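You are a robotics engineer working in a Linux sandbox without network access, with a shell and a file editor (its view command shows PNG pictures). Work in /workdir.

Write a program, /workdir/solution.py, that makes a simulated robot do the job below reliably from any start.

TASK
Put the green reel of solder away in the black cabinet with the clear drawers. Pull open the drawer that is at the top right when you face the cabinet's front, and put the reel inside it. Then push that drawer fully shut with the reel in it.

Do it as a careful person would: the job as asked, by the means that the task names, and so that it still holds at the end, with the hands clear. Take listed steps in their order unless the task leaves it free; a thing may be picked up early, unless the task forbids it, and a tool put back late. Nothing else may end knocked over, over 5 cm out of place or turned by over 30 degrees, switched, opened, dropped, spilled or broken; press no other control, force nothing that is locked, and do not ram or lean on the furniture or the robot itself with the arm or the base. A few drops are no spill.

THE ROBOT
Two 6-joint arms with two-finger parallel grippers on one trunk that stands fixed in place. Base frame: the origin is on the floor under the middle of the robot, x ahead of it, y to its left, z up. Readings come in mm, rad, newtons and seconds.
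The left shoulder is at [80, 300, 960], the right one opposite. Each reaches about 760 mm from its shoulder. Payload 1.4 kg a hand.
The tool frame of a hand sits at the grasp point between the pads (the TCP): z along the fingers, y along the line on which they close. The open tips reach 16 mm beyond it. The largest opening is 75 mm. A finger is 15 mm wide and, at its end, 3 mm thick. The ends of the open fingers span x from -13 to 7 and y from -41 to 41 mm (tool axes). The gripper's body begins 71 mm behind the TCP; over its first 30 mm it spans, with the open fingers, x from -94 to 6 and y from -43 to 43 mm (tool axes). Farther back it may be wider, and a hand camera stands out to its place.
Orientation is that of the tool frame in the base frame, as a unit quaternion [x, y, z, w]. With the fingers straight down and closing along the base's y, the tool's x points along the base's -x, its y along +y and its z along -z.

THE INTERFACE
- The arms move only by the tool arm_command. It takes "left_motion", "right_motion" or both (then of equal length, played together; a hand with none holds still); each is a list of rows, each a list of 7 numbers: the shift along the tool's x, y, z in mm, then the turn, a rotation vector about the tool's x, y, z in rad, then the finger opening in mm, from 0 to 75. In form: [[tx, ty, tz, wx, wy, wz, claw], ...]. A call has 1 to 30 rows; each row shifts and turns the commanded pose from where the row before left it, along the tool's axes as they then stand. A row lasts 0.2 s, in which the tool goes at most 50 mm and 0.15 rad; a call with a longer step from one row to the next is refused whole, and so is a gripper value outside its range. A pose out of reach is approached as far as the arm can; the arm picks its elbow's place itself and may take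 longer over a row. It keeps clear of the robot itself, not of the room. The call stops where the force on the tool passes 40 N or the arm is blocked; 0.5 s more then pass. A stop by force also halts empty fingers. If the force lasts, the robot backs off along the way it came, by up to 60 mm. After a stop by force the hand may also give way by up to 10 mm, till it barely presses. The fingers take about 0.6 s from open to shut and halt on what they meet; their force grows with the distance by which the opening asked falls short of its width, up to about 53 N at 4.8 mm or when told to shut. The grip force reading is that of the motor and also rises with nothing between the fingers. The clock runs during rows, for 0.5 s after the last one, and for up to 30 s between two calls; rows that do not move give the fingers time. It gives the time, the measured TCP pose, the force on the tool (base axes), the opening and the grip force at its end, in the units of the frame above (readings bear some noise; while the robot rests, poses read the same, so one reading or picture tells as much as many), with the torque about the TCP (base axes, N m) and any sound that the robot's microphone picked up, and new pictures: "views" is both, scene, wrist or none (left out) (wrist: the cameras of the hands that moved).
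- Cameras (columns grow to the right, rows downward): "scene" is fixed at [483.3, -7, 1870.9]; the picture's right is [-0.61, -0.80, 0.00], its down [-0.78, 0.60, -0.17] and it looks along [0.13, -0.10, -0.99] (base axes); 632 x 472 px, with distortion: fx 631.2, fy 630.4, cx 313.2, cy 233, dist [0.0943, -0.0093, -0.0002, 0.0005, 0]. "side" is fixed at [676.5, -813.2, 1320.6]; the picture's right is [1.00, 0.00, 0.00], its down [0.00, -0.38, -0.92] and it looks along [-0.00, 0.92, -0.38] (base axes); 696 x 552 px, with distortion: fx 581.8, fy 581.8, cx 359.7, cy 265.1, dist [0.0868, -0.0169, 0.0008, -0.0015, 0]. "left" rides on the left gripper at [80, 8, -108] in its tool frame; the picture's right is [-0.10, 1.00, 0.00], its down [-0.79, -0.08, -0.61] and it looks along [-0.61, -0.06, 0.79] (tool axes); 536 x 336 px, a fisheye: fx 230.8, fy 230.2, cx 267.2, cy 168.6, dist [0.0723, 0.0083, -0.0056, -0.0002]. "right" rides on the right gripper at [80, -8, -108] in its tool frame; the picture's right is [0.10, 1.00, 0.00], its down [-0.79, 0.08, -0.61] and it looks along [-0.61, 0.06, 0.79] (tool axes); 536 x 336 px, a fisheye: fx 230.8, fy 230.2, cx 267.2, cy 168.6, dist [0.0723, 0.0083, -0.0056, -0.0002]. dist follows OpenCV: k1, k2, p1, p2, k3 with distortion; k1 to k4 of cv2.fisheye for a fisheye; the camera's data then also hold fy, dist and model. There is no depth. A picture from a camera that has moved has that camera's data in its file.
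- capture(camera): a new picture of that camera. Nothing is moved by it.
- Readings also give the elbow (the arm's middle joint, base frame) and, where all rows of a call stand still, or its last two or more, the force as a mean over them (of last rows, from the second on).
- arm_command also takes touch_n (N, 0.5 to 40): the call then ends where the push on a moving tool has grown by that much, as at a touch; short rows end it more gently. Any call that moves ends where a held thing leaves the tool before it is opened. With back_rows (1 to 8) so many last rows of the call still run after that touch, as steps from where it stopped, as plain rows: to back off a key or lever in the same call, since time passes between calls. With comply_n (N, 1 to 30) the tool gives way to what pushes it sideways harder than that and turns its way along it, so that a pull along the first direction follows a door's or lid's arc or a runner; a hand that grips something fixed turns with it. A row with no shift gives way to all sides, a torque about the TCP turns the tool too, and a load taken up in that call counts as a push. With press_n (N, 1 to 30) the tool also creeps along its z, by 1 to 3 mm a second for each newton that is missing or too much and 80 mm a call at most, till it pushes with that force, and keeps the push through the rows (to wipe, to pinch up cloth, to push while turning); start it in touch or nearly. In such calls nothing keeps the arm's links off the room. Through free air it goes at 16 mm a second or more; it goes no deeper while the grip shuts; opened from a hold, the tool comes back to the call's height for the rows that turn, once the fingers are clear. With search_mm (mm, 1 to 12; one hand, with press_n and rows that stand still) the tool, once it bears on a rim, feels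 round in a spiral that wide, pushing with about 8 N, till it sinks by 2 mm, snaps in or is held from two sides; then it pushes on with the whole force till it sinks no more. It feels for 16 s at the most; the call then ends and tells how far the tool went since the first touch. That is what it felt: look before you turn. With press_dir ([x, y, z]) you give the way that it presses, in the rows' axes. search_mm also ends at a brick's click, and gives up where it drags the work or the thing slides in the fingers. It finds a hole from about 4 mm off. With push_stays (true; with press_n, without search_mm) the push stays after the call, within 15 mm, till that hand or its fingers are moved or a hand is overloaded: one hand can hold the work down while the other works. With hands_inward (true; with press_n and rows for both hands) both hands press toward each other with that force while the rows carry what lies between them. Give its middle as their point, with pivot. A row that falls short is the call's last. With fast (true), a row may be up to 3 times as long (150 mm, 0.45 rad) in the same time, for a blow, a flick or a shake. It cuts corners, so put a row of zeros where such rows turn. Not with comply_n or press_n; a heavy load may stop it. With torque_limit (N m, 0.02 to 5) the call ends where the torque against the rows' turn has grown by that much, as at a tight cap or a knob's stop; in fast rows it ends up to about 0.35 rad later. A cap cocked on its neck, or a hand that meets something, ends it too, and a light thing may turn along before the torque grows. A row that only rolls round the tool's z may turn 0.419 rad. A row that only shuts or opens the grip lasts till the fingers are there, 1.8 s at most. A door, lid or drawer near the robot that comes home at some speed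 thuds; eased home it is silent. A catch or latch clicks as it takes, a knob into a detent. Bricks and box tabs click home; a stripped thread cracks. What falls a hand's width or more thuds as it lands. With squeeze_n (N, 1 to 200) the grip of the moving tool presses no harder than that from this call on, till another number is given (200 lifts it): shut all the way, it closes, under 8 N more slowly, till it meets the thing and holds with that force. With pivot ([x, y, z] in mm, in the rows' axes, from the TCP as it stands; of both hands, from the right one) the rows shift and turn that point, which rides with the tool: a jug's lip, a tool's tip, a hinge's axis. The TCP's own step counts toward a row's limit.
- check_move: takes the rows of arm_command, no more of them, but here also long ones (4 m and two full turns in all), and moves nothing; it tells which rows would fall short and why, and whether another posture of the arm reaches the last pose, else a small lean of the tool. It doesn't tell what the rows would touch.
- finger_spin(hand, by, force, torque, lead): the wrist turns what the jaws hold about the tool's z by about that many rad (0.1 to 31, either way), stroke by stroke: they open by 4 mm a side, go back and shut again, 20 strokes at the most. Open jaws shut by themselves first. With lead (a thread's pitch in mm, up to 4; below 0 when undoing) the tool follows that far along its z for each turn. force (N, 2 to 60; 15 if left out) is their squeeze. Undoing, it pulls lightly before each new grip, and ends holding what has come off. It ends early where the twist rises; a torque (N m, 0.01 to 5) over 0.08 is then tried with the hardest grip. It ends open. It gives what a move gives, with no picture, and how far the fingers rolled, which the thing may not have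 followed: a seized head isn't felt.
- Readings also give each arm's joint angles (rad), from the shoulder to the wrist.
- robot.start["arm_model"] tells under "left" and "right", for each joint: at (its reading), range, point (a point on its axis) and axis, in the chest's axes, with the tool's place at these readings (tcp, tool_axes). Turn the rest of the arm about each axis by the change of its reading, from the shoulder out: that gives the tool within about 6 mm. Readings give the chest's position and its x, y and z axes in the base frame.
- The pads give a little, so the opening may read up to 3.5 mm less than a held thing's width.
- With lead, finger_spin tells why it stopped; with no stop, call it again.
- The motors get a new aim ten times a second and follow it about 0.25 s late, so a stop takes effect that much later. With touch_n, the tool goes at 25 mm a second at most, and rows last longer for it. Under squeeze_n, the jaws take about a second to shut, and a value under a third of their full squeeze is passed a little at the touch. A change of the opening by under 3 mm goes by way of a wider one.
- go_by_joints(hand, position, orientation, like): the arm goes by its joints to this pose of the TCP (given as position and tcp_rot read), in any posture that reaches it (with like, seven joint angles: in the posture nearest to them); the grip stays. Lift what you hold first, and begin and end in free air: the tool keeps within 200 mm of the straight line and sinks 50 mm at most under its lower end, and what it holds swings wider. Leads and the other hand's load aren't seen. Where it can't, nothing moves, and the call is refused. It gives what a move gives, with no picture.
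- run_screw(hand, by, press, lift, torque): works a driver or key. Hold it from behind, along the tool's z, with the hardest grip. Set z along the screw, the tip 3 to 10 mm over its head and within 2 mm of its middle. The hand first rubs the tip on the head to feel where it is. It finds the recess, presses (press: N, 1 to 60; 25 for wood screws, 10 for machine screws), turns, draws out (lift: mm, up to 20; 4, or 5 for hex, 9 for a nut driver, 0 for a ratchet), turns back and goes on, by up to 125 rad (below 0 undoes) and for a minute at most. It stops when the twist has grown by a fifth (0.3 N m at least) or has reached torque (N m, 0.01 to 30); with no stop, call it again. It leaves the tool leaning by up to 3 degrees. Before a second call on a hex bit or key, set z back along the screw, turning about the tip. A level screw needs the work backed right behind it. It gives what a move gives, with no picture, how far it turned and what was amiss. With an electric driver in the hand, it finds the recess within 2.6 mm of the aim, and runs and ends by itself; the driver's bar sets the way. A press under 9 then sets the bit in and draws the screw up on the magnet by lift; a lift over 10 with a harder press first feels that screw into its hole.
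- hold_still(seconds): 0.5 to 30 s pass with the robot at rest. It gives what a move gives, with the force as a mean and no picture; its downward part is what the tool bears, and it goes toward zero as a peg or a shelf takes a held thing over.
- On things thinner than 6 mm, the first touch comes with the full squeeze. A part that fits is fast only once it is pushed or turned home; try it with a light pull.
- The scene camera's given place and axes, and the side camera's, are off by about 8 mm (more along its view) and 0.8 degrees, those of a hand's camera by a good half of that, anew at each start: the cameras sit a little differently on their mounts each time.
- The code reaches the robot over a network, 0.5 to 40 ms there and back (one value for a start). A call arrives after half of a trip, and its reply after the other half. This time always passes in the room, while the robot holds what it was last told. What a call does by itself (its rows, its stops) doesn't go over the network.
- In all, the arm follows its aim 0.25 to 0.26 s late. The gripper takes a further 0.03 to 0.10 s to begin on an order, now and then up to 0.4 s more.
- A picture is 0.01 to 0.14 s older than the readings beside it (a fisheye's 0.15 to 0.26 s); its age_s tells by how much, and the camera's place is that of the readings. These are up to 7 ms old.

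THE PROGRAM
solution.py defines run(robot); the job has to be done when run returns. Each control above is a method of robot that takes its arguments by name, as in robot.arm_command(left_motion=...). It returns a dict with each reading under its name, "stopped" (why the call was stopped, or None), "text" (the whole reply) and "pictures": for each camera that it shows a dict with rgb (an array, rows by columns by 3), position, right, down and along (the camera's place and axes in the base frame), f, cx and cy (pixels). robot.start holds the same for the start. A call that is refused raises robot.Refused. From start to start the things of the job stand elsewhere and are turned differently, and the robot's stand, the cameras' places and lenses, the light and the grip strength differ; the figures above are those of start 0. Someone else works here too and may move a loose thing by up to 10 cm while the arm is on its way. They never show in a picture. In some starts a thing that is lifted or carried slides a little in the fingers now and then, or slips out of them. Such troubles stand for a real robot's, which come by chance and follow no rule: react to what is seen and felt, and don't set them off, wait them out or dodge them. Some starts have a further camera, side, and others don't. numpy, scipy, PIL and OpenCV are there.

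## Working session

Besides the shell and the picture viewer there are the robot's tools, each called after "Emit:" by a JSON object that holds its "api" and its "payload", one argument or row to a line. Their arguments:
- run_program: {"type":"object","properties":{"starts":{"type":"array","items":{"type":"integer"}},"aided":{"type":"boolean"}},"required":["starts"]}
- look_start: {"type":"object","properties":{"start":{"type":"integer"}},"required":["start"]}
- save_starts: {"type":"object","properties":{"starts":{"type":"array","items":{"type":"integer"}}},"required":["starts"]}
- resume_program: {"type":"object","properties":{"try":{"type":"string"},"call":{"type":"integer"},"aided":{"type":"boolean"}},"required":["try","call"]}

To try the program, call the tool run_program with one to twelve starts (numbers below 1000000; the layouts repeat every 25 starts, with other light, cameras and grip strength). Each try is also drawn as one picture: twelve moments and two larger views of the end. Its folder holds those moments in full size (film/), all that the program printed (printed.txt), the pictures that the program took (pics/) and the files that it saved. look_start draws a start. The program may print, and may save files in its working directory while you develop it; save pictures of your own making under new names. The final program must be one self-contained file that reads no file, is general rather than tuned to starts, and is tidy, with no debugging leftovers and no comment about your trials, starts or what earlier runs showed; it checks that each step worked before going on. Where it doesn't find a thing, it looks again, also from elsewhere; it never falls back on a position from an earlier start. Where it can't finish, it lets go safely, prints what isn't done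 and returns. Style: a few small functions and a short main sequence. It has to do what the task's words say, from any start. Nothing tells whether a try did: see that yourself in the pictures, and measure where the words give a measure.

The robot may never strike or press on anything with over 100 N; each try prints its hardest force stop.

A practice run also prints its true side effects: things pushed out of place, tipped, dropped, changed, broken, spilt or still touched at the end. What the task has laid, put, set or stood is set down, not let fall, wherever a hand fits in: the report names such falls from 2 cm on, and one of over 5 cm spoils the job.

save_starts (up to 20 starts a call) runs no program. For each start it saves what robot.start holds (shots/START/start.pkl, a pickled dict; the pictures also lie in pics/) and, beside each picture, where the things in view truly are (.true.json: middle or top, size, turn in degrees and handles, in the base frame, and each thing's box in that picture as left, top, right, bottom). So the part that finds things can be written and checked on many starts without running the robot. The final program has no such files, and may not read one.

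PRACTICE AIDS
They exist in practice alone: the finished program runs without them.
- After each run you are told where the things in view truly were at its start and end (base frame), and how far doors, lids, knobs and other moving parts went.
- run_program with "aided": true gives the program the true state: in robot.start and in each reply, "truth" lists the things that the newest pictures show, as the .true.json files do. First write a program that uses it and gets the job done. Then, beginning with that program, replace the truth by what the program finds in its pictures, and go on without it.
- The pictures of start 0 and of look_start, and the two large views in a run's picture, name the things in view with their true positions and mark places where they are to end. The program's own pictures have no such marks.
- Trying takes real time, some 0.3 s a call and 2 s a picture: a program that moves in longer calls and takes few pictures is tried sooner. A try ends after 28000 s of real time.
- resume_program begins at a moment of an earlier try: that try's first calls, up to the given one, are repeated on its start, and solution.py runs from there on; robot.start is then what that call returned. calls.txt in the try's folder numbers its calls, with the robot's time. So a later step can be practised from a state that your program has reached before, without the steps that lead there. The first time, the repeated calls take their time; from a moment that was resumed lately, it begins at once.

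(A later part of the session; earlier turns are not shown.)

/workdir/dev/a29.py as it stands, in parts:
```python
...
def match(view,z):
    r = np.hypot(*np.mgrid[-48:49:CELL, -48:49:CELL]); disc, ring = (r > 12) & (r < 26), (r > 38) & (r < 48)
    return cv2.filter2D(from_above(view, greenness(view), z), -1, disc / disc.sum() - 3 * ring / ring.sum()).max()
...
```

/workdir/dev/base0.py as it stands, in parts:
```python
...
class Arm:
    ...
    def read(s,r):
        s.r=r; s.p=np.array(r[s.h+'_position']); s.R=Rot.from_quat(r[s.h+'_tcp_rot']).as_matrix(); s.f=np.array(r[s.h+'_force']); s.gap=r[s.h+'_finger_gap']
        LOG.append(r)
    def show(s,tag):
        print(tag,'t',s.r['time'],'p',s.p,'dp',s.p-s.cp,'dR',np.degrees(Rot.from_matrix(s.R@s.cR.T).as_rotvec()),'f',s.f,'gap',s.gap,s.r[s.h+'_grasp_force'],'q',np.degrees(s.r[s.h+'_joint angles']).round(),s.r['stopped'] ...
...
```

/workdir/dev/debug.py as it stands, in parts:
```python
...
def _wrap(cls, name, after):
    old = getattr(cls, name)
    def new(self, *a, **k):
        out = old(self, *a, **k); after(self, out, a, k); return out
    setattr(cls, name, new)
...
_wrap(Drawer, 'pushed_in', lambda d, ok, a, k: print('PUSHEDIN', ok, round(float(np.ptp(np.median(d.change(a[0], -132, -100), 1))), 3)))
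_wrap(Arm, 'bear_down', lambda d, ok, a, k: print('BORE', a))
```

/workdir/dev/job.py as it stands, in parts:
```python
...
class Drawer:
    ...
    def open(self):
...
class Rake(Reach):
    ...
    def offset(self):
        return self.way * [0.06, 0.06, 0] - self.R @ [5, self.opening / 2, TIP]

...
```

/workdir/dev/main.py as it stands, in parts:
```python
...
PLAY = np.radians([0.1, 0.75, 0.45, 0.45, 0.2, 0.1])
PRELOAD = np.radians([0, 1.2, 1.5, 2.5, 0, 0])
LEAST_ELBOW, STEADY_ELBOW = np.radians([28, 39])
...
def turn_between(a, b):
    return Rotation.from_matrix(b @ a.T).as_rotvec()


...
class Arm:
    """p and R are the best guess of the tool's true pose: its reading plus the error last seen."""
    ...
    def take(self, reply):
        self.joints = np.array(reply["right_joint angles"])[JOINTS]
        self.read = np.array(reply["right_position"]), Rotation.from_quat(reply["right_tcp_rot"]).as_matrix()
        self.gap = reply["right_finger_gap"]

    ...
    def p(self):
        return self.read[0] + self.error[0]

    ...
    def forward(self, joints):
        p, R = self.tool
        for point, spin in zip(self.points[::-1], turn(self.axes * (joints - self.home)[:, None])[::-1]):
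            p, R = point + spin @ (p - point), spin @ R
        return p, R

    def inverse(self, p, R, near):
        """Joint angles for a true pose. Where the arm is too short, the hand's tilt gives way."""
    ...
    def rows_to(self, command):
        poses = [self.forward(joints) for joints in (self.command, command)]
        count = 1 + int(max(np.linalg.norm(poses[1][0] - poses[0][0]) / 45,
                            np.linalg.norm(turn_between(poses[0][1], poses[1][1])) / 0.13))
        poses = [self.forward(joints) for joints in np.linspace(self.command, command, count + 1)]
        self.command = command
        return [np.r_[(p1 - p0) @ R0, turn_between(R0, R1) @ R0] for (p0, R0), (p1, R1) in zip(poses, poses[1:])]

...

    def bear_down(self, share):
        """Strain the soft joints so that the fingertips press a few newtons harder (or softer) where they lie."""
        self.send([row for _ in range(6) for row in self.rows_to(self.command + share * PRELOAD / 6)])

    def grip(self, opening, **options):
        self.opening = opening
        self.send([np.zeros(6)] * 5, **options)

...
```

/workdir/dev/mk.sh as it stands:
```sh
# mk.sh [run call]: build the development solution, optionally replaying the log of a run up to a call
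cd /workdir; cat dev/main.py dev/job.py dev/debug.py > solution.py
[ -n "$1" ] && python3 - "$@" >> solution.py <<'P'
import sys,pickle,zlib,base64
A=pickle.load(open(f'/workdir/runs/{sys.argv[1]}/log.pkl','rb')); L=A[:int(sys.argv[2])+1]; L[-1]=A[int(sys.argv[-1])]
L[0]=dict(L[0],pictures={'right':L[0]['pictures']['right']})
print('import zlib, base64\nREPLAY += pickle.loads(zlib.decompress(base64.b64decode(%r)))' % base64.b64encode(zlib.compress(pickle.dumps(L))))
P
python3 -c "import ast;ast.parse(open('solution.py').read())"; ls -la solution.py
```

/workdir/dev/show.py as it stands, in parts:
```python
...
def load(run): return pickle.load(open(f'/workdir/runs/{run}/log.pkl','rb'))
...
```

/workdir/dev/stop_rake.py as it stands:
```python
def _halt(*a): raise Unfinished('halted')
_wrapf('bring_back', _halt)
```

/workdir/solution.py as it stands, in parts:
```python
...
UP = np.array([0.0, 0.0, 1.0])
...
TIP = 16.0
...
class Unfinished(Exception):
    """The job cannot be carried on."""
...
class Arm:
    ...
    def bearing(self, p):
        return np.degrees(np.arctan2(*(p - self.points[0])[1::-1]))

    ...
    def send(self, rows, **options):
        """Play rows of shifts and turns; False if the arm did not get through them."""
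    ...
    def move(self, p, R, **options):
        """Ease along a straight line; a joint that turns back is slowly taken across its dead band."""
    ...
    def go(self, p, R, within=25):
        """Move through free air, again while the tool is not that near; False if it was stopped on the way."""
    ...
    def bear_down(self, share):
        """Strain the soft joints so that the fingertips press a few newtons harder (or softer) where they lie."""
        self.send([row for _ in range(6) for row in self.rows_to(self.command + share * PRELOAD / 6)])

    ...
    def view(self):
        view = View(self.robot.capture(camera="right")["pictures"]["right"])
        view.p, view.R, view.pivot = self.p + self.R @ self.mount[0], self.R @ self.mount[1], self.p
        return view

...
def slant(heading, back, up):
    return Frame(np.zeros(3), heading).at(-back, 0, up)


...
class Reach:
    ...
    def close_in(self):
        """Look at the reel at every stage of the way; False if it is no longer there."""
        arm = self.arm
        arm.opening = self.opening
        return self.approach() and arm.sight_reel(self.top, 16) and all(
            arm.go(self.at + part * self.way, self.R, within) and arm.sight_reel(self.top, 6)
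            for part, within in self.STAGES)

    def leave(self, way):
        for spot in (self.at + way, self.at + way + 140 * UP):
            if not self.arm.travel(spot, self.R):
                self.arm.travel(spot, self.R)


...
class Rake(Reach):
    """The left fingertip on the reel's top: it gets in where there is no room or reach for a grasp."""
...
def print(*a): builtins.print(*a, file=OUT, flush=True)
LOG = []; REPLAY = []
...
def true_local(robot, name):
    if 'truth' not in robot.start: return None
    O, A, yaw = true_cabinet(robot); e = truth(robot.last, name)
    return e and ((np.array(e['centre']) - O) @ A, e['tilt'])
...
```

```bash
cd /workdir; R=032_start13; awk '/PLAN.*Rake/{c++} c>=1' runs/$R/out.txt | cut -c1-200 | grep -v '^reel' | head -40; P=$(grep PIC runs/$R/out.txt | head -6 | awk '{print $2}' | paste -sd,); python3 dev/show.py 3 0.8 $R:$P
```

```text
PLAN ('Rake', array([18.9, 59. ]), -35, 70, array([ -31.8, -136.3,   90. ]), 8, 7, 37)
 t208.2 p [ 706.7 -296.1 1030.7] [20. 61.] e40 miss [ 0.6 -5.4 -2.7] lag [ 0.8 -1.1  3.3 -2.7  1.   0.3] f [-8. -0. -2.] gap 69.8 | -0.0 ([741, -125, 754], 0) 
 t212.6 p [ 706.7 -290.3  894.6] [19. 60.] e65 miss [0.6 0.4 1.2] lag [0.1 0.8 0.2 0.1 0.3 0. ] f [-2. -1.  1.] gap 69.8 | -0.0 ([741, -125, 754], 0) 
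 t216.7 p [ 720.9 -229.6  853.5] [19. 59.] e56 miss [ 0.4 -0.2  0.7] lag [ 0.1  0.7  0.  -1.   0.2  0.4] f [-8. -1.  1.] gap 69.8 | -0.0 ([741, -125, 754], 0) 
 t220.2 p [ 728.8 -195.   829.8] [19. 59.] e46 miss [ 0.4  0.3 -0.5] lag [ 0.1  0.5 -0.1  0.3  0.2  0.1] f [-7. -2.  2.] gap 69.8 | -0.0 ([741, -125, 754], 0) 
 t223.7 p [ 742.8 -153.8  815. ] [20. 62.] e25 miss [4.9 0.5 7.7] lag [ 0.  -0.3  2.6 -0.9 -0.4 -0.1] f [6. 1. 1.] gap 69.8 | -0.0 ([741, -125, 754], 0) 
 t226.5 p [ 739.3 -154.3  806.7] [20. 61.] e29 miss [ 1.4  0.  -0.6] lag [ 0.2  2.  -4.1  4.1  0.4 -0.2] f [-6. -2.  2.] gap 69.7 | -0.0 ([741, -125, 754], 0) 
 t228.2 p [ 735.1 -154.8  805.5] [20. 60.] e31 miss [-2.8 -0.5 -1.8] lag [-0.   4.  -0.7  4.3  0.1 -0.1] f [-6. -2.  7.] gap 69.6 | -0.0 ([741, -125, 754], 0) 
BORE (1.5,)
PIC 61
 t230.8 p [ 734.2 -159.4  805.5] [20. 61.] e36 miss [1.7 6.4 0. ] lag [-0.7  1.5  1.7  3.5 -0.3 -0.6] f [3. 2. 2.] gap 69.6 | -0.0 ([741, -125, 754], 0) 
PIC 63
 t233.5 p [ 730.  -165.3  805.4] [21. 61.] e41 miss [-1.6  5.1 -0.1] lag [-1.   1.4  2.1  3.   0.  -0.7] f [6. 3. 2.] gap 69.6 | -0.0 ([741, -125, 754], 0) 
PIC 65
 t236.3 p [ 725.5 -179.   805.3] [22. 61.] e47 miss [-1.1  0.9 -0.1] lag [-1.   1.7  1.5  3.2  0.7 -0.8] f [8. 2. 2.] gap 70.0 | -0.0 ([740, -126, 754], 0) 
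PIC 67
 t239.5 p [ 702.8 -218.   778.1] [22. 56.] e57 miss [-14.2  -2.5 -27.2] lag [-1.   0.4  0.9  0.7  0.3 -0.2] f [0. 2. 1.] gap 70.1 | -0.0 ([740, -128, 754], 0) 
 t241.3 p [ 710.3 -224.8  789.1] [21. 58.] e56 miss [ -6.7  -9.3 -16.2] lag [-0.3 -1.1 -0.1 -3.3  0.3  0.1] f [ 0.  0. -2.] gap 70.1 | -0.0 ([740, -128, 754], 0) 
BORE (-1.5,)
 t246.0 p [ 729.5 -227.8  942.2] [18. 59.] e33 miss [ 8.6 -0.4  3.9] lag [-0.2 -4.4  7.8 -6.7  0.1  0.1] f [-8. -2. -1.] gap 70.1 | -0.0 ([740, -128, 754], 0) 
 t250.7 p [ 720.9 -227.2 1084.5] [19. 74.] e43 miss [0.  0.2 6.2] lag [-0.2 -0.1 -1.1  0.5 -0.4  0.3] f [ 1.  0. -1.] gap 70.1 | -0.0 ([740, -128, 754], 0) 
RAKED (array([ -47. ,  -55. , -181.5]), 0)
 t257.0 p [ 427.8 -398.2 1046.4] [ 0. 50.] e109 miss [-2.2  1.8  1.4] lag [-0.1  0.  -0.1  0.5 -0.1 -0.1] f [ 3. -1.  2.] gap 70.1 | -0.0 ([740, -128, 754], 0) 
FOUND [ -49.8  -55.  -167.5] true (array([ -47. ,  -55. , -181.5]), 0)
PLAN ('Rake', array([23.7, 59. ]), -35, 70, array([ -32.8, -136.1,   90. ]), 8, 8, 38)
 t264.1 p [ 704.3 -296.7 1029.9] [23. 61.] e42 miss [ 0.  -4.  -3.5] lag [ 0.4  0.2  0.2 -0.2 -0.4 -0.3] f [-8.  0. -2.] gap 70.1 | -0.0 ([740, -128, 754], 0) 
 t268.5 p [ 704.8 -291.6  893.1] [24. 59.] e64 miss [ 0.5  1.1 -0.3] lag [ 0.1  0.7  0.6 -0.3  0.6 -0.1] f [-0. -1.  1.] gap 70.1 | -0.0 ([740, -128, 754], 0) 
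 t272.6 p [ 719.8 -232.4  855.3] [24. 59.] e56 miss [ 0.8 -1.   2.5] lag [ 0.2  0.8 -0.1 -0.9  0.4  0.4] f [-7. -0.  1.] gap 70.1 | -0.0 ([740, -128, 754], 0) 
 t276.1 p [ 727.4 -197.8  831.5] [24. 59.] e45 miss [ 0.2 -0.4  1.2] lag [ 0.2  1.  -0.8  0.9  0.3  0.1] f [-8. -2.  2.] gap 70.1 | -0.0 ([740, -128, 754], 0) 
 t279.6 p [ 738.9 -157.   802.3] [25. 61.] e25 miss [ 1.9 -0.4 -5.1] lag [-0.  -1.4  2.8 -1.4 -0.7  0.1] f [ 9.  2. -1.] gap 70.1 | -0.0 ([740, -128, 754], 0) 
 t281.2 p [ 744.7 -155.1  804.2] [25. 63.] e22 miss [ 7.7  1.5 -3.2] lag [ 0.1 -1.   2.1  1.  -0.1  0.1] f [2. 1. 2.] gap 70.1 | -0.0 ([740, -127, 754], 0) 
PIC 83
 t285.0 p [ 754.6 -196.   836.8] [27. 73.] e46 miss [27.4 32.  32.6] lag [-1.7 -3.9  3.9 13.   2.5 -1.2] f [-13.   1.  10.] gap 69.8 | -0.0 ([739, -163, 754], 0) 
PIC 85
 t288.7 p [ 732.9 -219.2  805.8] [27. 59.] e34 miss [-21.7 -23.2 -61. ] lag [-0.7 -5.  -2.2 10.6 -0.1  0. ] f [4. 1. 0.] gap 69.9 | -0.0 ([742, -178, 754], 0) 
 t292.5 p [ 746.9 -201.2  844.6] [29. 63.] e26 miss [ -7.7  -5.2 -22.2] lag [ 0.3 -2.9  2.  -4.8 -0.5  0. ] f [ 3.  0. -1.] gap 70.0 | -0.0 ([742, -178, 754], 0) 
 t296.7 p [ 715.8 -226.7  924.2] [24. 58.] e42 miss [ -3.6   2.8 -14.2] lag [-0.2 -1.2 -0.9  0.8  0.9 -0.3] f [ 5.  0. -0.] gap 70.0 | -0.0 ([742, -178, 754], 0) 
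 t301.6 p [ 718.3 -229.6 1085. ] [23. 73.] e39 miss [-1.1 -0.1  6.6] lag [-0.2 -0.5  0.6 -0.6 -0.6  0.5] f [5. 1. 1.] gap 70.0 | -0.0 ([742, -178, 754], 0) 
RAKED (array([ -45. , -105. , -181.5]), 0)
 t307.9 p [ 430.2 -399.2 1042. ] [-0. 50.] e107 miss [ 0.2  0.8 -3. ] lag [-0.2 -0.7 -0.4  1.6 -0.3 -0.1] f [4. 0. 1.] gap 70.0 | -0.0 ([742, -178, 754], 0) 
```

View /workdir/pics/z.png

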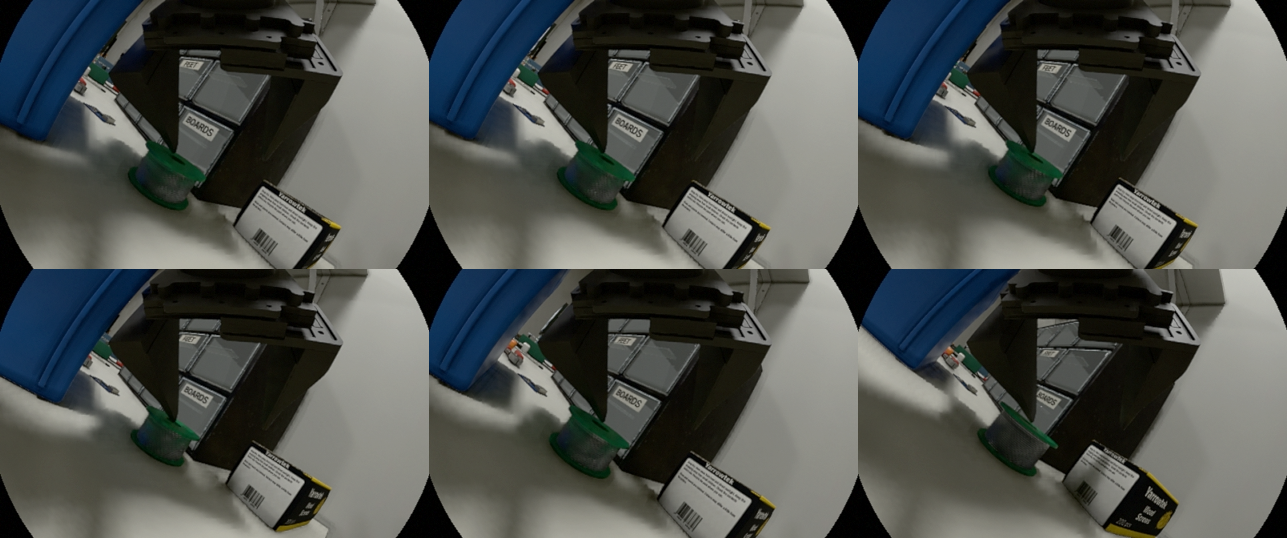

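```bash
cd /workdir; cat > dev/exp_rake.py <<'E'
MODES = ['press', 'bear', 'end']
Rake.offset = lambda self: - self.R @ [7, self.opening / 2 + 2, TIP]
Rake.POSES = (62, -42, 70), (66, -55, 70), (70, -70, 70)
def _draw(self, place):
    arm, out = self.arm, self.way_out / np.linalg.norm(self.way_out)
    if not (self.close_in() and arm.go(self.at + 4 * UP, self.R, within=7)):
        return self.leave(self.way)
    slide = out * np.clip((place - self.top) @ out + 10, 35, 75)
    mode = MODES.pop(0)
    if mode == 'bear':
        for k in range(3): arm.bear_down(1)
        arm.view(); print('PIC', len(LOG) - 1)
        arm.move(arm.p + slide, arm.R)
        arm.view(); print('PIC', len(LOG) - 1)
        arm.bear_down(-3)
    else:
        down = slant(arm.bearing(self.top), 0.34, -0.94)
        arm.send([np.zeros(6)] * 15 + [np.r_[slide @ arm.R / 15, 0, 0, 0]] * 15, press_n=6, press_dir=list(down @ arm.R))
        print(arm.robot.last['text'][-300:])
        arm.view(); print('PIC', len(LOG) - 1)
        arm.command, arm.way = arm.joints, np.zeros(6)
        arm.go(arm.p + 30 * UP, self.R)
    self.leave(slide + 135 * UP)
    print('RAKED', true_local(arm.robot, 'solder reel'))
    if len(MODES) == 1: raise Unfinished('halt')
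Rake.draw_toward = _draw
E
sh dev/mk.sh 028_start13 49 49 && cat dev/stop_rake.py dev/exp_rake.py >> solution.py
```

```text
-rw-r--r-- 1 agent agent 3714399 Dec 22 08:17 solution.py
```

Emit:
{"api": "resume_program", "payload": {
  "try": "028_start13",
  "call": 61,
  "aided": true
}}

```text
start 13: the program ran to its end; ended at 334 s after 43 calls; force stops 0; side effects: none; picture: runs/033_start13/film.png
truly, at the start (base frame, mm): top right small parts cabinet drawer middle [860.0, -73.0, 925.0], slid to 0.0 (shut 0.0, open 125.0); solder reel middle [669.0, -181.0, 754.0], turned 168.0 degrees; top right small parts cabinet drawer inside top [862.0, -73.0, 906.0], turned -90.0 degrees; tester's TEST key middle [474.0, 357.0, 764.0], slid to -0.0 (shut 0.0, open 2.0); cell tester's contact clip middle [465.0, 383.0, 770.0], turned to -0.0 degrees (shut 0.0, open 100.0); cell tester middle [495.0, 380.0, 754.0], turned -96.0 degrees; pencil middle [270.0, 250.0, 744.0], turned -90.0 degrees; steel parts dish middle [520.0, 200.0, 761.0], turned -90.0 degrees; rechargeable cell middle [488.0, 475.0, 742.0], turned -66.0 degrees; rechargeable cell middle [529.0, 448.0, 742.0], turned -116.0 degrees; insulating tape middle [445.0, 90.0, 749.0], turned -90.0 degrees; small circuit board middle [450.0, 520.0, 744.0], turned -83.0 degrees; cross screwdriver middle [660.0, 330.0, 755.0], turned -6.0 degrees; cell charger's contact clip middle [600.0, 475.0, 770.0], turned to -0.0 degrees (shut 0.0, open 100.0); small circuit board middle [542.0, 518.0, 744.0], turned -89.0 degrees; pliers middle [658.0, 178.0, 748.0], turned -81.0 degrees
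truly, at the end (base frame, mm): top right small parts cabinet drawer middle [860.0, -73.0, 925.0], slid to -0.0 (shut 0.0, open 125.0); solder reel middle [728.0, -167.0, 754.0], turned 174.0 degrees; tester's TEST key middle [474.0, 357.0, 764.0], slid to -0.0 (shut 0.0, open 2.0); cell tester's contact clip middle [465.0, 383.0, 770.0], turned to -0.0 degrees (shut 0.0, open 100.0); cell tester middle [495.0, 380.0, 754.0], turned -96.0 degrees; pencil middle [270.0, 250.0, 744.0], turned -90.0 degrees; steel parts dish middle [520.0, 200.0, 761.0], turned -90.0 degrees; rechargeable cell middle [488.0, 475.0, 742.0], turned -66.0 degrees; rechargeable cell middle [529.0, 448.0, 742.0], turned -116.0 degrees; insulating tape middle [445.0, 90.0, 749.0], turned -90.0 degrees; small circuit board middle [450.0, 520.0, 744.0], turned -83.0 degrees; cross screwdriver middle [660.0, 330.0, 755.0], turned -6.0 degrees; cell charger's contact clip middle [600.0, 475.0, 770.0], turned to -0.0 degrees (shut 0.0, open 100.0); small circuit board middle [542.0, 518.0, 744.0], turned -89.0 degrees; pliers middle [658.0, 178.0, 748.0], turned -81.0 degrees; cell charger middle [641.0, 475.0, 757.0], turned -90.0 degrees
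truly, parts that move: top right small parts cabinet drawer slides from 0 (shut) to 125 (open) mm: 0 at the start, 0 to 0 on the way, -0 at the end; tester's TEST key slides from 0 (shut) to 2 (open) mm: -0 at the start, -0 to -0 on the way, -0 at the end; cell tester's contact clip turns from 0 (shut) to 100 (open) degrees: -0 at the start, -0 to -0 on the way, -0 at the end; cell charger's contact clip turns from 0 (shut) to 100 (open) degrees: -0 at the start, -0 to -0 on the way, -0 at the end; middle right small parts cabinet drawer slides from 0 (shut) to 125 (open) mm: 0 at the start, 0 to 0 on the way, 0 at the end; bottom right small parts cabinet drawer slides from 0 (shut) to 125 (open) mm: 0 at the start, 0 to 0 on the way, 0 at the end; bottom third small parts cabinet drawer slides from 0 (shut) to 125 (open) mm: 0 at the start, 0 to 0 on the way, 0 at the end
```

```bash
cd /workdir; R=033_start13; awk '/PLAN.*Rake/{c++} c>=1' runs/$R/out.txt | cut -c1-260 | grep -v '^reel' | head -44
```

```text
PLAN ('Rake', array([13.9, 62. ]), -42, 70, array([ -31.8, -136.3,   90. ]), 2, 0, 48)
 t208.3 p [ 702.6 -299.2 1034.2] [15. 61.] e48 miss [ 1.  -5.7 -1.8] lag [ 0.9 -0.6  2.3 -2.   1.1 -0. ] f [-8. -0. -2.] gap 69.8 | -0.0 ([741, -125, 754], 0) 
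 t212.7 p [ 702.7 -293.1  896.8] [14. 62.] e73 miss [1.1 0.4 0.8] lag [ 0.1  0.6  0.8 -0.4  0.7  0.1] f [ 0. -2.  2.] gap 69.8 | -0.0 ([741, -125, 754], 0) 
 t216.8 p [ 716.4 -232.7  855.1] [14. 62.] e65 miss [ 0.4 -0.5 -0.3] lag [ 0.   0.6  0.  -1.2 -0.2  0.8] f [-7. -2.  1.] gap 69.8 | -0.0 ([741, -125, 754], 0) 
 t220.1 p [ 724.5 -197.9  833.8] [14. 63.] e55 miss [0.6 0.1 0.9] lag [ 0.3  0.8 -0.9  1.2  0.6 -0. ] f [-7. -2.  2.] gap 69.8 | -0.0 ([741, -125, 754], 0) 
 t223.6 p [ 734.1 -159.   811.7] [14. 62.] e39 miss [ 0.7 -1.8  1.8] lag [ 0.3  0.9 -0.6  0.5  0.4 -0.1] f [-7. -3.  2.] gap 69.8 | -0.0 ([741, -125, 754], 0) 
 t230.7 p [ 725.1 -206.   811.3] [17. 77.] e68 miss [ -8.3 -48.8   1.4] lag [0. 0. 0. 0. 0. 0.] f [ 3.  1. -0.] gap 69.8 | -0.0 ([728, -167, 754], 0) stopped in row 30 (right hand): the arm was blocked (hand on something outside); the commanded pose is now the
t joints allow a turn about the tool's z of: [2.793, -1.222]
chest position: [-0.2, -0.1, 960.1]
chest axes: [[1.0, 0.0, 0.0], [0.0, 1.0, 0.0], [0.0, 0.0, 1.0]]
stops so far: 1
stopped in row 30 (right hand): the arm was blocked (hand on something outside); the commanded pose is now the measured one
PIC 60
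 t234.3 p [ 721.2 -210.3  827.4] [13. 60.] e53 miss [ -3.9  -4.3 -13.9] lag [ 0.3 -0.7  0.6 -1.6 -0.1  0. ] f [-9. -2.  1.] gap 69.8 | -0.0 ([728, -167, 754], 0) 
 t238.5 p [ 716.5 -227.2  944.5] [14. 62.] e52 miss [0.2 3.  3.6] lag [-0.4 -0.9  0.6 -0.5 -0.5 -0.3] f [-6.  0. -3.] gap 69.8 | -0.0 ([728, -167, 754], 0) 
 t243.2 p [ 714.5 -231.1 1080.8] [14. 71.] e43 miss [-1.8 -0.9 -0.1] lag [-0.   0.5 -1.9  1.   0.2  0.5] f [-9. -1. -4.] gap 69.8 | -0.0 ([728, -167, 754], 0) 
RAKED (array([ -59. ,  -94. , -181.5]), 0)
 t249.5 p [ 429.9 -398.5 1045.5] [-0. 51.] e109 miss [-0.1  1.5  0.5] lag [-0.4  0.  -0.6  1.7 -0.5 -0.2] f [ 4. -0.  1.] gap 69.8 | -0.0 ([728, -167, 754], 0) 
FOUND [ -61.2  -91.2 -167.5] true (array([ -59. ,  -94. , -181.5]), 0)
PLAN ('Rake', array([55.9, 70. ]), -70, 70, array([-135.4,  -35.6,   90. ]), 29, 29, 58)
 t258.4 p [ 581.5 -217.6 1039.8] [56. 70.] e96 miss [ 0.2 -2.6 -2.6] lag [ 0.4  0.6 -0.7  0.9 -0.1 -1.3] f [-4.  1. -1.] gap 69.8 | -0.0 ([728, -167, 754], 0) 
 t262.8 p [ 583.9 -215.5  904. ] [56. 70.] e109 miss [ 2.6 -0.5  1.6] lag [ 0.2  0.6  1.3 -1.4  0.4  0.6] f [-0. -1.  3.] gap 69.8 | -0.0 ([728, -167, 754], 0) 
 t265.3 p [ 582.2 -215.3  903.8] [56. 70.] e110 miss [ 0.9 -0.3  1.4] lag [ 0.1 -0.8  0.4  0.2  0.4  0.4] f [ 4.  0. -2.] gap 69.8 | -0.0 ([728, -167, 754], 0) 
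 t269.7 p [ 580.7 -214.8 1041.6] [56. 70.] e96 miss [-0.6  0.2 -0.8] lag [ 0.2 -0.8 -0.6  0.3  0.3  0.3] f [-1.  0. -2.] gap 69.8 | -0.0 ([728, -167, 754], 0) 
 t277.5 p [ 429.8 -397.2 1041.9] [ 0. 49.] e108 miss [-0.2  2.8 -3.1] lag [-0.5  0.4 -0.6  0.4 -0.1  0.2] f [-2.  1. -2.] gap 69.8 | -0.0 ([728, -167, 754], 0) 
FOUND [ -61.2  -91.2 -167.5] true (array([ -59. ,  -94. , -181.5]), 0)
PLAN ('Rake', array([55.9, 70. ]), -70, 70, array([-135.4,  -35.6,   90. ]), 29, 29, 58)
 t286.4 p [ 582.3 -218.6 1044.3] [55. 70.] e96 miss [ 1.  -3.6  1.9] lag [ 0.3  1.  -0.6  0.9 -0.4 -1.3] f [-5.  1. -1.] gap 69.8 | -0.0 ([728, -167, 754], 0) 
 t291.0 p [ 581.9 -214.9  904.8] [56. 70.] e110 miss [0.6 0.1 2.4] lag [ 0.   0.9  0.4 -0.  -0.4 -0.1] f [-0.  0.  2.] gap 69.8 | -0.0 ([728, -167, 754], 0) 
 t293.3 p [ 583.6 -215.5  901.3] [56. 70.] e109 miss [ 2.3 -0.5 -1.1] lag [ 0.2  0.2  0.4 -0.3  0.1  0.4] f [-7.  1.  1.] gap 69.8 | -0.0 ([728, -167, 754], 0) 
 t297.9 p [ 580.2 -214.2 1043.2] [56. 70.] e96 miss [-1.1  0.8  0.8] lag [-0.  -0.7 -0.  -0.6  0.2  0.6] f [-1.  0. -3.] gap 69.8 | -0.0 ([728, -167, 754], 0) 
 t305.8 p [ 430.  -397.2 1041.5] [ 0. 50.] e109 miss [-0.   2.8 -3.5] lag [-0.5  0.8 -1.2  0.9  0.1  0. ] f [-2.  2. -2.] gap 69.8 | -0.0 ([728, -167, 754], 0) 
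FOUND [ -61.2  -91.2 -167.5] true (array([ -59. ,  -94. , -181.5]), 0)
PLAN ('Rake', array([55.9, 70. ]), -70, 70, array([-135.4,  -35.6,   90. ]), 29, 29, 58)
 t314.7 p [ 581.6 -219.7 1044.7] [55. 70.] e96 miss [ 0.3 -4.7  2.3] lag [ 0.5  1.2 -0.4  0.4 -0.5 -0.9] f [-4. -0. -1.] gap 69.8 | -0.0 ([728, -167, 754], 0) 
 t319.3 p [ 583.1 -214.7  904.2] [56. 70.] e109 miss [1.8 0.3 1.8] lag [ 0.1  0.7  0.7 -0.2 -0.1 -0. ] f [-1. -1.  2.] gap 69.8 | -0.0 ([728, -167, 754], 0) 
 t321.6 p [ 581.6 -215.7  902.5] [56. 70.] e109 miss [ 0.3 -0.7  0.1] lag [ 0.2 -0.9  0.6  0.2  0.2  0.3] f [ 7.  0. -3.] gap 69.8 | -0.0 ([728, -167, 754], 0) 
 t326.2 p [ 580.1 -213.7 1042.5] [56. 70.] e96 miss [-1.2  1.3  0.1] lag [-0.  -0.5 -0.8  0.6  0.4  0.1] f [-1. -0. -2.] gap 69.8 | -0.0 ([728, -167, 754], 0) 
 t334.0 p [ 431.2 -398.9 1042.6] [ 0. 50.] e108 miss [ 1.2  1.1 -2.4] lag [-0.4  0.5 -0.8  1.   0.3  0.7] f [-3.  2. -2.] gap 69.8 | -0.0 ([728, -167, 754], 0) 
Not done: halted.
```

```bash
cd /workdir; cat > dev/a34.py <<'E'
exec(open('/workdir/dev/show.py').read().split("if __name__")[0])
import re
np.set_printoptions(precision=2,suppress=True)
T=[];G=[]
for run in ('029_start13','031_start13','032_start13'):
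    L=load(run)
    class R_: start=L[0]
    arm=Arm(R_); by={round(r['time'],1):r for r in L if r.get('call')=='arm_command'}
    for l in open(f'/workdir/runs/{run}/out.txt'):
        m=re.match(r' t([\d.]+) .*lag \[([^\]]*)\]',l)
        if not m or 'stopped' in l: continue
        r=by.get(float(m[1]))
        if not r or 'press_n' in r['kw']: continue
        lag=np.radians(np.array(m[2].split(),float)); arm.take(r); p,R=arm.forward(arm.joints)
        J=np.array([np.r_[(lambda q:(q[0]-p)/1000)(arm.forward(arm.joints+1e-4*e)),turn_between(R,arm.forward(arm.joints+1e-4*e)[1])]/1e-4 for e in np.eye(6)])
        T.append(-J@np.r_[r['right_force'],r['right_torque']]); G.append(lag)
        if abs(p[2]-790)<25 and p[0]>735: Jc=J
T=np.array(T);G=np.array(G)
for j in range(6):
    k=np.polyfit(G[:,j],T[:,j],1)[0]; c=np.corrcoef(G[:,j],T[:,j])[0,1]
    print(j,'k',round(k,1),'corr',round(c,2),'k(inv)',round(k/c/c,1),'lever',round(Jc[j,2],3),'deg per 8N',round(np.degrees(-8*Jc[j,2]/(k/c)),1))
E
python3 dev/a34.py; grep '^reel' runs/033_start13/out.txt | tail -4 | cut -c1-100; python3 dev/show.py 1 1.3 033_start13:$(grep '^reel' runs/033_start13/out.txt | tail -1 | awk '{print $2}')
```

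```text
0 k -0.3 corr -0.06 k(inv) -77.5 lever 0.0 deg per 8N -0.0
1 k 0.3 corr 0.03 k(inv) 333.1 lever -0.685 deg per 8N 30.8
2 k 14.7 corr 0.33 k(inv) 137.8 lever -0.424 deg per 8N 4.3
3 k -0.2 corr -0.06 k(inv) -70.5 lever -0.176 deg per 8N 19.7
4 k 1.1 corr 0.23 k(inv) 21.0 lever -0.017 deg per 8N 1.6
5 k 0.0 corr 0.01 k(inv) 45.9 lever -0.017 deg per 8N 13.6
reel 57 True 0.82 0.89 shift [ 0.7  1.  -4.7] offset [-24.3 -13.1  21.4] twist [-2.3 -2.9 -0.1] p [ 
reel 69 False 0.4 0.89 shift [0. 0. 0.] offset [-17.1  -0.1  17.4] twist [ 0.2 -1.7 -0.1] p [ 583.9 
reel 78 False 0.41 0.89 shift [0. 0. 0.] offset [-17.1  -0.1  17.4] twist [ 0.2 -1.7 -0.1] p [ 581.9
reel 87 False 0.4 0.89 shift [0. 0. 0.] offset [-17.1  -0.1  17.4] twist [ 0.2 -1.7 -0.1] p [ 583.1 
```

View /workdir/pics/z.png

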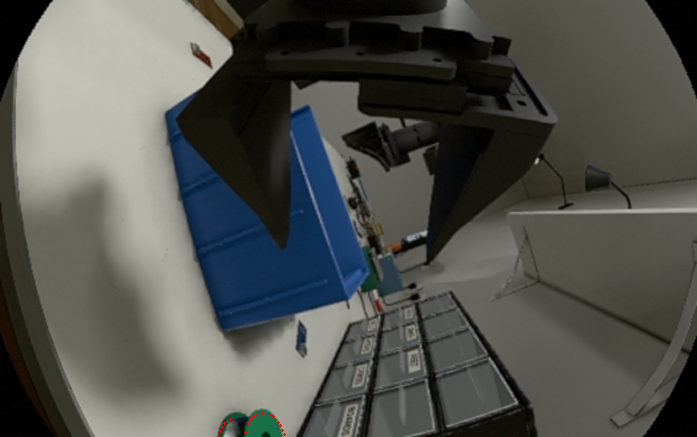

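```bash
cd /workdir; cat > dev/exp_rake.py <<'E'
Rake.offset = lambda self: - self.R @ [7, self.opening / 2 + 2, TIP]
Rake.POSES = (62, -42, 70),
def _draw(self, place):
    arm, out = self.arm, self.way_out / np.linalg.norm(self.way_out)
    if not (self.close_in() and arm.go(self.at + 4 * UP, self.R, within=7)):
        return self.leave(self.way)
    slide = out * np.clip((place - self.top) @ out + 20, 35, 80)
    arm.bear_down(1.7)
    down = slant(arm.bearing(self.top), 0.26, -0.97)
    arm.send([np.zeros(6)] * 8 + [np.r_[slide @ arm.R / 16, 0, 0, 0]] * 16, press_n=6, press_dir=list(down @ arm.R))
    print(arm.robot.last['text'][-200:].replace('\n', ' | '))
    arm.view(); print('PIC', len(LOG) - 1)
    arm.send([np.zeros(6)] * 3)
    arm.bear_down(-1.7)
    arm.command, arm.way = arm.joints, np.zeros(6)
    arm.go(arm.p + 30 * UP, self.R)
    self.leave(slide + 135 * UP)
    print('RAKED', true_local(arm.robot, 'solder reel'))
    raise Unfinished('halt')
Rake.draw_toward = _draw
E
sh dev/mk.sh 028_start13 49 49 && cat dev/stop_rake.py dev/exp_rake.py >> solution.py
```

```text
-rw-r--r-- 1 agent agent 3714399 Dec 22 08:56 solution.py
```

Emit:
{"api": "resume_program", "payload": {
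  "try": "028_start13",
  "call": 61,
  "aided": true
}}

```text
start 13: the program ran to its end; ended at 254 s after 19 calls; force stops 0; side effects: none; picture: runs/034_start13/film.png
truly, at the start (base frame, mm): top right small parts cabinet drawer middle [860.0, -73.0, 925.0], slid to 0.0 (shut 0.0, open 125.0); solder reel middle [669.0, -181.0, 754.0], turned 168.0 degrees; top right small parts cabinet drawer inside top [862.0, -73.0, 906.0], turned -90.0 degrees; tester's TEST key middle [474.0, 357.0, 764.0], slid to -0.0 (shut 0.0, open 2.0); cell tester's contact clip middle [465.0, 383.0, 770.0], turned to -0.0 degrees (shut 0.0, open 100.0); cell tester middle [495.0, 380.0, 754.0], turned -96.0 degrees; pencil middle [270.0, 250.0, 744.0], turned -90.0 degrees; steel parts dish middle [520.0, 200.0, 761.0], turned -90.0 degrees; rechargeable cell middle [488.0, 475.0, 742.0], turned -66.0 degrees; rechargeable cell middle [529.0, 448.0, 742.0], turned -116.0 degrees; insulating tape middle [445.0, 90.0, 749.0], turned -90.0 degrees; small circuit board middle [450.0, 520.0, 744.0], turned -83.0 degrees; cross screwdriver middle [660.0, 330.0, 755.0], turned -6.0 degrees; cell charger's contact clip middle [600.0, 475.0, 770.0], turned to -0.0 degrees (shut 0.0, open 100.0); small circuit board middle [542.0, 518.0, 744.0], turned -89.0 degrees; pliers middle [658.0, 178.0, 748.0], turned -81.0 degrees
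truly, at the end (base frame, mm): top right small parts cabinet drawer middle [860.0, -73.0, 925.0], slid to -0.0 (shut 0.0, open 125.0); solder reel middle [731.0, -172.0, 754.0], turned 175.0 degrees; tester's TEST key middle [474.0, 357.0, 764.0], slid to -0.0 (shut 0.0, open 2.0); cell tester's contact clip middle [465.0, 383.0, 770.0], turned to -0.0 degrees (shut 0.0, open 100.0); cell tester middle [495.0, 380.0, 754.0], turned -96.0 degrees; pencil middle [270.0, 250.0, 744.0], turned -90.0 degrees; steel parts dish middle [520.0, 200.0, 761.0], turned -90.0 degrees; rechargeable cell middle [488.0, 475.0, 742.0], turned -66.0 degrees; rechargeable cell middle [529.0, 448.0, 742.0], turned -116.0 degrees; insulating tape middle [445.0, 90.0, 749.0], turned -90.0 degrees; small circuit board middle [450.0, 520.0, 744.0], turned -83.0 degrees; cross screwdriver middle [660.0, 330.0, 755.0], turned -6.0 degrees; cell charger's contact clip middle [600.0, 475.0, 770.0], turned to -0.0 degrees (shut 0.0, open 100.0); small circuit board middle [542.0, 518.0, 744.0], turned -89.0 degrees; pliers middle [658.0, 178.0, 748.0], turned -81.0 degrees; cell charger middle [641.0, 475.0, 757.0], turned -90.0 degrees
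truly, parts that move: top right small parts cabinet drawer slides from 0 (shut) to 125 (open) mm: 0 at the start, 0 to 0 on the way, -0 at the end; tester's TEST key slides from 0 (shut) to 2 (open) mm: -0 at the start, -0 to -0 on the way, -0 at the end; cell tester's contact clip turns from 0 (shut) to 100 (open) degrees: -0 at the start, -0 to -0 on the way, -0 at the end; cell charger's contact clip turns from 0 (shut) to 100 (open) degrees: -0 at the start, -0 to -0 on the way, -0 at the end; middle right small parts cabinet drawer slides from 0 (shut) to 125 (open) mm: 0 at the start, 0 to 0 on the way, 0 at the end; bottom right small parts cabinet drawer slides from 0 (shut) to 125 (open) mm: 0 at the start, 0 to 0 on the way, 0 at the end; bottom third small parts cabinet drawer slides from 0 (shut) to 125 (open) mm: 0 at the start, 0 to 0 on the way, 0 at the end; middle third small parts cabinet drawer slides from 0 (shut) to 125 (open) mm: 0 at the start, 0 to 0 on the way, 0 at the end
```

```bash
cd /workdir; R=$(ls runs | tail -1); echo $R; awk '/PLAN.*Rake/{c++} c>=1' runs/$R/out.txt | cut -c1-260 | grep -v '^reel' | tail -n +5 | head -24
```

```text
034_start13
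 t221.2 p [ 724.2 -197.8  833.4] [14. 62.] e56 miss [0.4 0.3 0.5] lag [ 0.2  0.7 -0.4  0.5  0.5  0.2] f [-7. -2.  2.] gap 69.8 | -0.0 ([741, -125, 754], 0) 
 t224.7 p [ 734.5 -161.1  811.4] [13. 62.] e40 miss [ 1.1 -3.9  1.4] lag [ 0.4  1.  -0.7  0.7 -0.1 -0.1] f [-7. -3.  2.] gap 69.8 | -0.0 ([741, -125, 754], 0) 
 t226.5 p [ 733.1 -161.8  808.3] [13. 62.] e40 miss [-0.3 -4.6 -1.7] lag [ 0.1  2.7  1.8  4.6  0.1 -0.1] f [ 0. -1.  7.] gap 69.7 | -0.0 ([741, -125, 754], 0) 
BORE (1.7,)
 t232.3 p [ 724.9 -211.6  813.3] [17. 74.] e68 miss [ -8.5 -54.4   3.3] lag [0. 0. 0. 0. 0. 0.] f [ 5.  1. -1.] gap 69.8 | -0.0 ([731, -172, 754], 0) stopped in row 24 (right hand): the arm was blocked (hand on something outside); the commanded pose is now the
: [[1.0, -0.0001, 0.0], [0.0001, 1.0, 0.0], [0.0, 0.0, 1.0]] | stops so far: 1 | stopped in row 24 (right hand): the arm was blocked (hand on something outside); the commanded pose is now the measured one
PIC 61
 t233.5 p [ 722.  -211.3  807.4] [17. 73.] e68 miss [-11.4 -54.1  -2.6] lag [ 0.   0.1  0.  -1.6  0.   0. ] f [ 2.  0. -1.] gap 69.8 | -0.0 ([731, -172, 754], 0) 
 t235.3 p [ 738.8 -211.2  843.5] [17. 78.] e66 miss [  5.4 -54.   33.5] lag [ 0.  -1.2  0.  -3.8 -0.5  0.2] f [-3.  0. -0.] gap 69.8 | -0.0 ([731, -172, 754], 0) 
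BORE (-1.7,)
 t238.9 p [ 741.7 -212.1  885.9] [14. 64.] e45 miss [ 2.9 -0.9 12.4] lag [ 0.4  2.  -1.7  2.2  0.4  0.4] f [-5. -2.  0.] gap 69.8 | -0.0 ([731, -172, 754], 0) 
 t242.7 p [ 714.  -232.3  940.6] [14. 62.] e56 miss [-1.2  2.8 -0.4] lag [-0.5 -0.6  0.2  0.4 -0.7 -0.2] f [-4.  0. -1.] gap 69.8 | -0.0 ([731, -172, 754], 0) 
 t247.4 p [ 715.5 -235.6 1079.7] [14. 69.] e38 miss [ 0.3 -0.5 -1.3] lag [ 0.   0.1  0.8 -0.5  0.1  0.2] f [5. 2. 1.] gap 69.8 | -0.0 ([731, -172, 754], 0) 
RAKED (array([ -56. ,  -99. , -181.5]), 0)
 t253.7 p [ 429.  -399.1 1046.9] [ 0. 50.] e107 miss [-1.   0.9  1.9] lag [-0.  -0.1 -0.1  0.9  0.  -0.1] f [2. 0. 1.] gap 69.8 | -0.0 ([731, -172, 754], 0) 
Not done: halt.
```

```bash
cd /workdir; python3 - <<'E'
s=open('dev/main.py').read()
s=s.replace("PRELOAD = np.radians([0, 1.2, 1.5, 2.5, 0, 0])","PRELOAD = np.radians([0, 4.2, 3.2, 7.5, 0, 0])")
a=s.index("    def bear_down("); b=s.index("    def grip(")
s=s[:a]+'''    def drag(self, shift):
        """Slide along with the soft joints strained, so that the fingertip presses some newtons on what it lies on."""
        start = self.command
        end = start + self.inverse(self.p + shift, self.R, self.joints) - self.joints
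        legs = (start, start + PRELOAD, 6), (start + PRELOAD, end + PRELOAD, 20), (end + PRELOAD, end, 6)
        self.send([row for leg in legs for command in np.linspace(*leg)[1:] for row in self.rows_to(command)])

'''+s[b:]
open('dev/main.py','w').write(s)
s=open('dev/job.py').read()
s=s.replace("""        arm.bear_down(1)
        arm.move(arm.p + slide, arm.R)
        arm.bear_down(-1)
""","        arm.drag(slide)\n")
s=s.replace("return self.way * [0.06, 0.06, 0] - self.R @ [5, self.opening / 2, TIP]","return -self.R @ [7, self.opening / 2 + 2, TIP]")
s=s.replace("+ 10, 35, 75)","+ 20, 35, 90)")
import re
s=re.sub(r"POSES = .*","POSES = (55, -25, 70), (59, -35, 70), (62, -45, 70), (66, -60, 70)",s)
open('dev/job.py','w').write(s)
s=open('dev/debug.py').read()
s=s.replace("_wrap(Arm, 'bear_down', lambda d, ok, a, k: print('BORE', a))\n","_wrap(Arm, 'drag', lambda d, ok, a, k: print('DRAGGED', a))\n")
s=s.replace("def _halt(*a): raise Unfinished('halted')\n_wrapf('bring_back', _halt)\n","")
open('dev/debug.py','w').write(s)
E
tail -3 dev/debug.py | cut -c1-100; sh dev/mk.sh 028_start13 49 49 && cat dev/stop_rake.py >> solution.py
```

```text
_wrap(Drawer, 'sticks_out', lambda d, ok, a, k: print('STICKS', ok))
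_wrap(Drawer, 'pushed_in', lambda d, ok, a, k: print('PUSHEDIN', ok, round(float(np.ptp(np.median(d.
_wrap(Arm, 'drag', lambda d, ok, a, k: print('DRAGGED', a))
-rw-r--r-- 1 agent agent 3714471 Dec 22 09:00 solution.py
```

Emit:
{"api": "resume_program", "payload": {
  "try": "028_start13",
  "call": 61,
  "aided": true
}}

```text
start 13: the program ran to its end; ended at 379 s after 53 calls; force stops 1, the hardest at 40 N; side effects: none; picture: runs/035_start13/film.png
truly, at the start (base frame, mm): top right small parts cabinet drawer middle [860.0, -73.0, 925.0], slid to 0.0 (shut 0.0, open 125.0); solder reel middle [669.0, -181.0, 754.0], turned 168.0 degrees; top right small parts cabinet drawer inside top [862.0, -73.0, 906.0], turned -90.0 degrees; tester's TEST key middle [474.0, 357.0, 764.0], slid to -0.0 (shut 0.0, open 2.0); cell tester's contact clip middle [465.0, 383.0, 770.0], turned to -0.0 degrees (shut 0.0, open 100.0); cell tester middle [495.0, 380.0, 754.0], turned -96.0 degrees; pencil middle [270.0, 250.0, 744.0], turned -90.0 degrees; steel parts dish middle [520.0, 200.0, 761.0], turned -90.0 degrees; rechargeable cell middle [488.0, 475.0, 742.0], turned -66.0 degrees; rechargeable cell middle [529.0, 448.0, 742.0], turned -116.0 degrees; insulating tape middle [445.0, 90.0, 749.0], turned -90.0 degrees; small circuit board middle [450.0, 520.0, 744.0], turned -83.0 degrees; cross screwdriver middle [660.0, 330.0, 755.0], turned -6.0 degrees; cell charger's contact clip middle [600.0, 475.0, 770.0], turned to -0.0 degrees (shut 0.0, open 100.0); small circuit board middle [542.0, 518.0, 744.0], turned -89.0 degrees; pliers middle [658.0, 178.0, 748.0], turned -81.0 degrees
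truly, at the end (base frame, mm): top right small parts cabinet drawer middle [860.0, -73.0, 925.0], slid to -0.0 (shut 0.0, open 125.0); solder reel middle [730.0, -187.0, 754.0], turned 172.0 degrees; tester's TEST key middle [474.0, 357.0, 764.0], slid to -0.0 (shut 0.0, open 2.0); cell tester's contact clip middle [465.0, 383.0, 770.0], turned to -0.0 degrees (shut 0.0, open 100.0); cell tester middle [495.0, 380.0, 754.0], turned -96.0 degrees; pencil middle [270.0, 250.0, 744.0], turned -90.0 degrees; steel parts dish middle [520.0, 200.0, 761.0], turned -90.0 degrees; rechargeable cell middle [488.0, 475.0, 742.0], turned -66.0 degrees; rechargeable cell middle [529.0, 448.0, 742.0], turned -116.0 degrees; insulating tape middle [445.0, 90.0, 749.0], turned -90.0 degrees; small circuit board middle [450.0, 520.0, 744.0], turned -83.0 degrees; cross screwdriver middle [660.0, 330.0, 755.0], turned -6.0 degrees; cell charger's contact clip middle [600.0, 475.0, 770.0], turned to -0.0 degrees (shut 0.0, open 100.0); small circuit board middle [542.0, 518.0, 744.0], turned -89.0 degrees; pliers middle [658.0, 178.0, 748.0], turned -81.0 degrees; cell charger middle [641.0, 475.0, 757.0], turned -90.0 degrees
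truly, parts that move: top right small parts cabinet drawer slides from 0 (shut) to 125 (open) mm: 0 at the start, 0 to 0 on the way, -0 at the end; tester's TEST key slides from 0 (shut) to 2 (open) mm: -0 at the start, -0 to -0 on the way, -0 at the end; cell tester's contact clip turns from 0 (shut) to 100 (open) degrees: -0 at the start, -0 to -0 on the way, -0 at the end; cell charger's contact clip turns from 0 (shut) to 100 (open) degrees: -0 at the start, -0 to -0 on the way, -0 at the end; middle right small parts cabinet drawer slides from 0 (shut) to 125 (open) mm: 0 at the start, 0 to 0 on the way, 0 at the end; bottom right small parts cabinet drawer slides from 0 (shut) to 125 (open) mm: 0 at the start, 0 to 0 on the way, 0 at the end; middle third small parts cabinet drawer slides from 0 (shut) to 125 (open) mm: 0 at the start, 0 to 0 on the way, 0 at the end; bottom third small parts cabinet drawer slides from 0 (shut) to 125 (open) mm: 0 at the start, 0 to 0 on the way, 0 at the end
```

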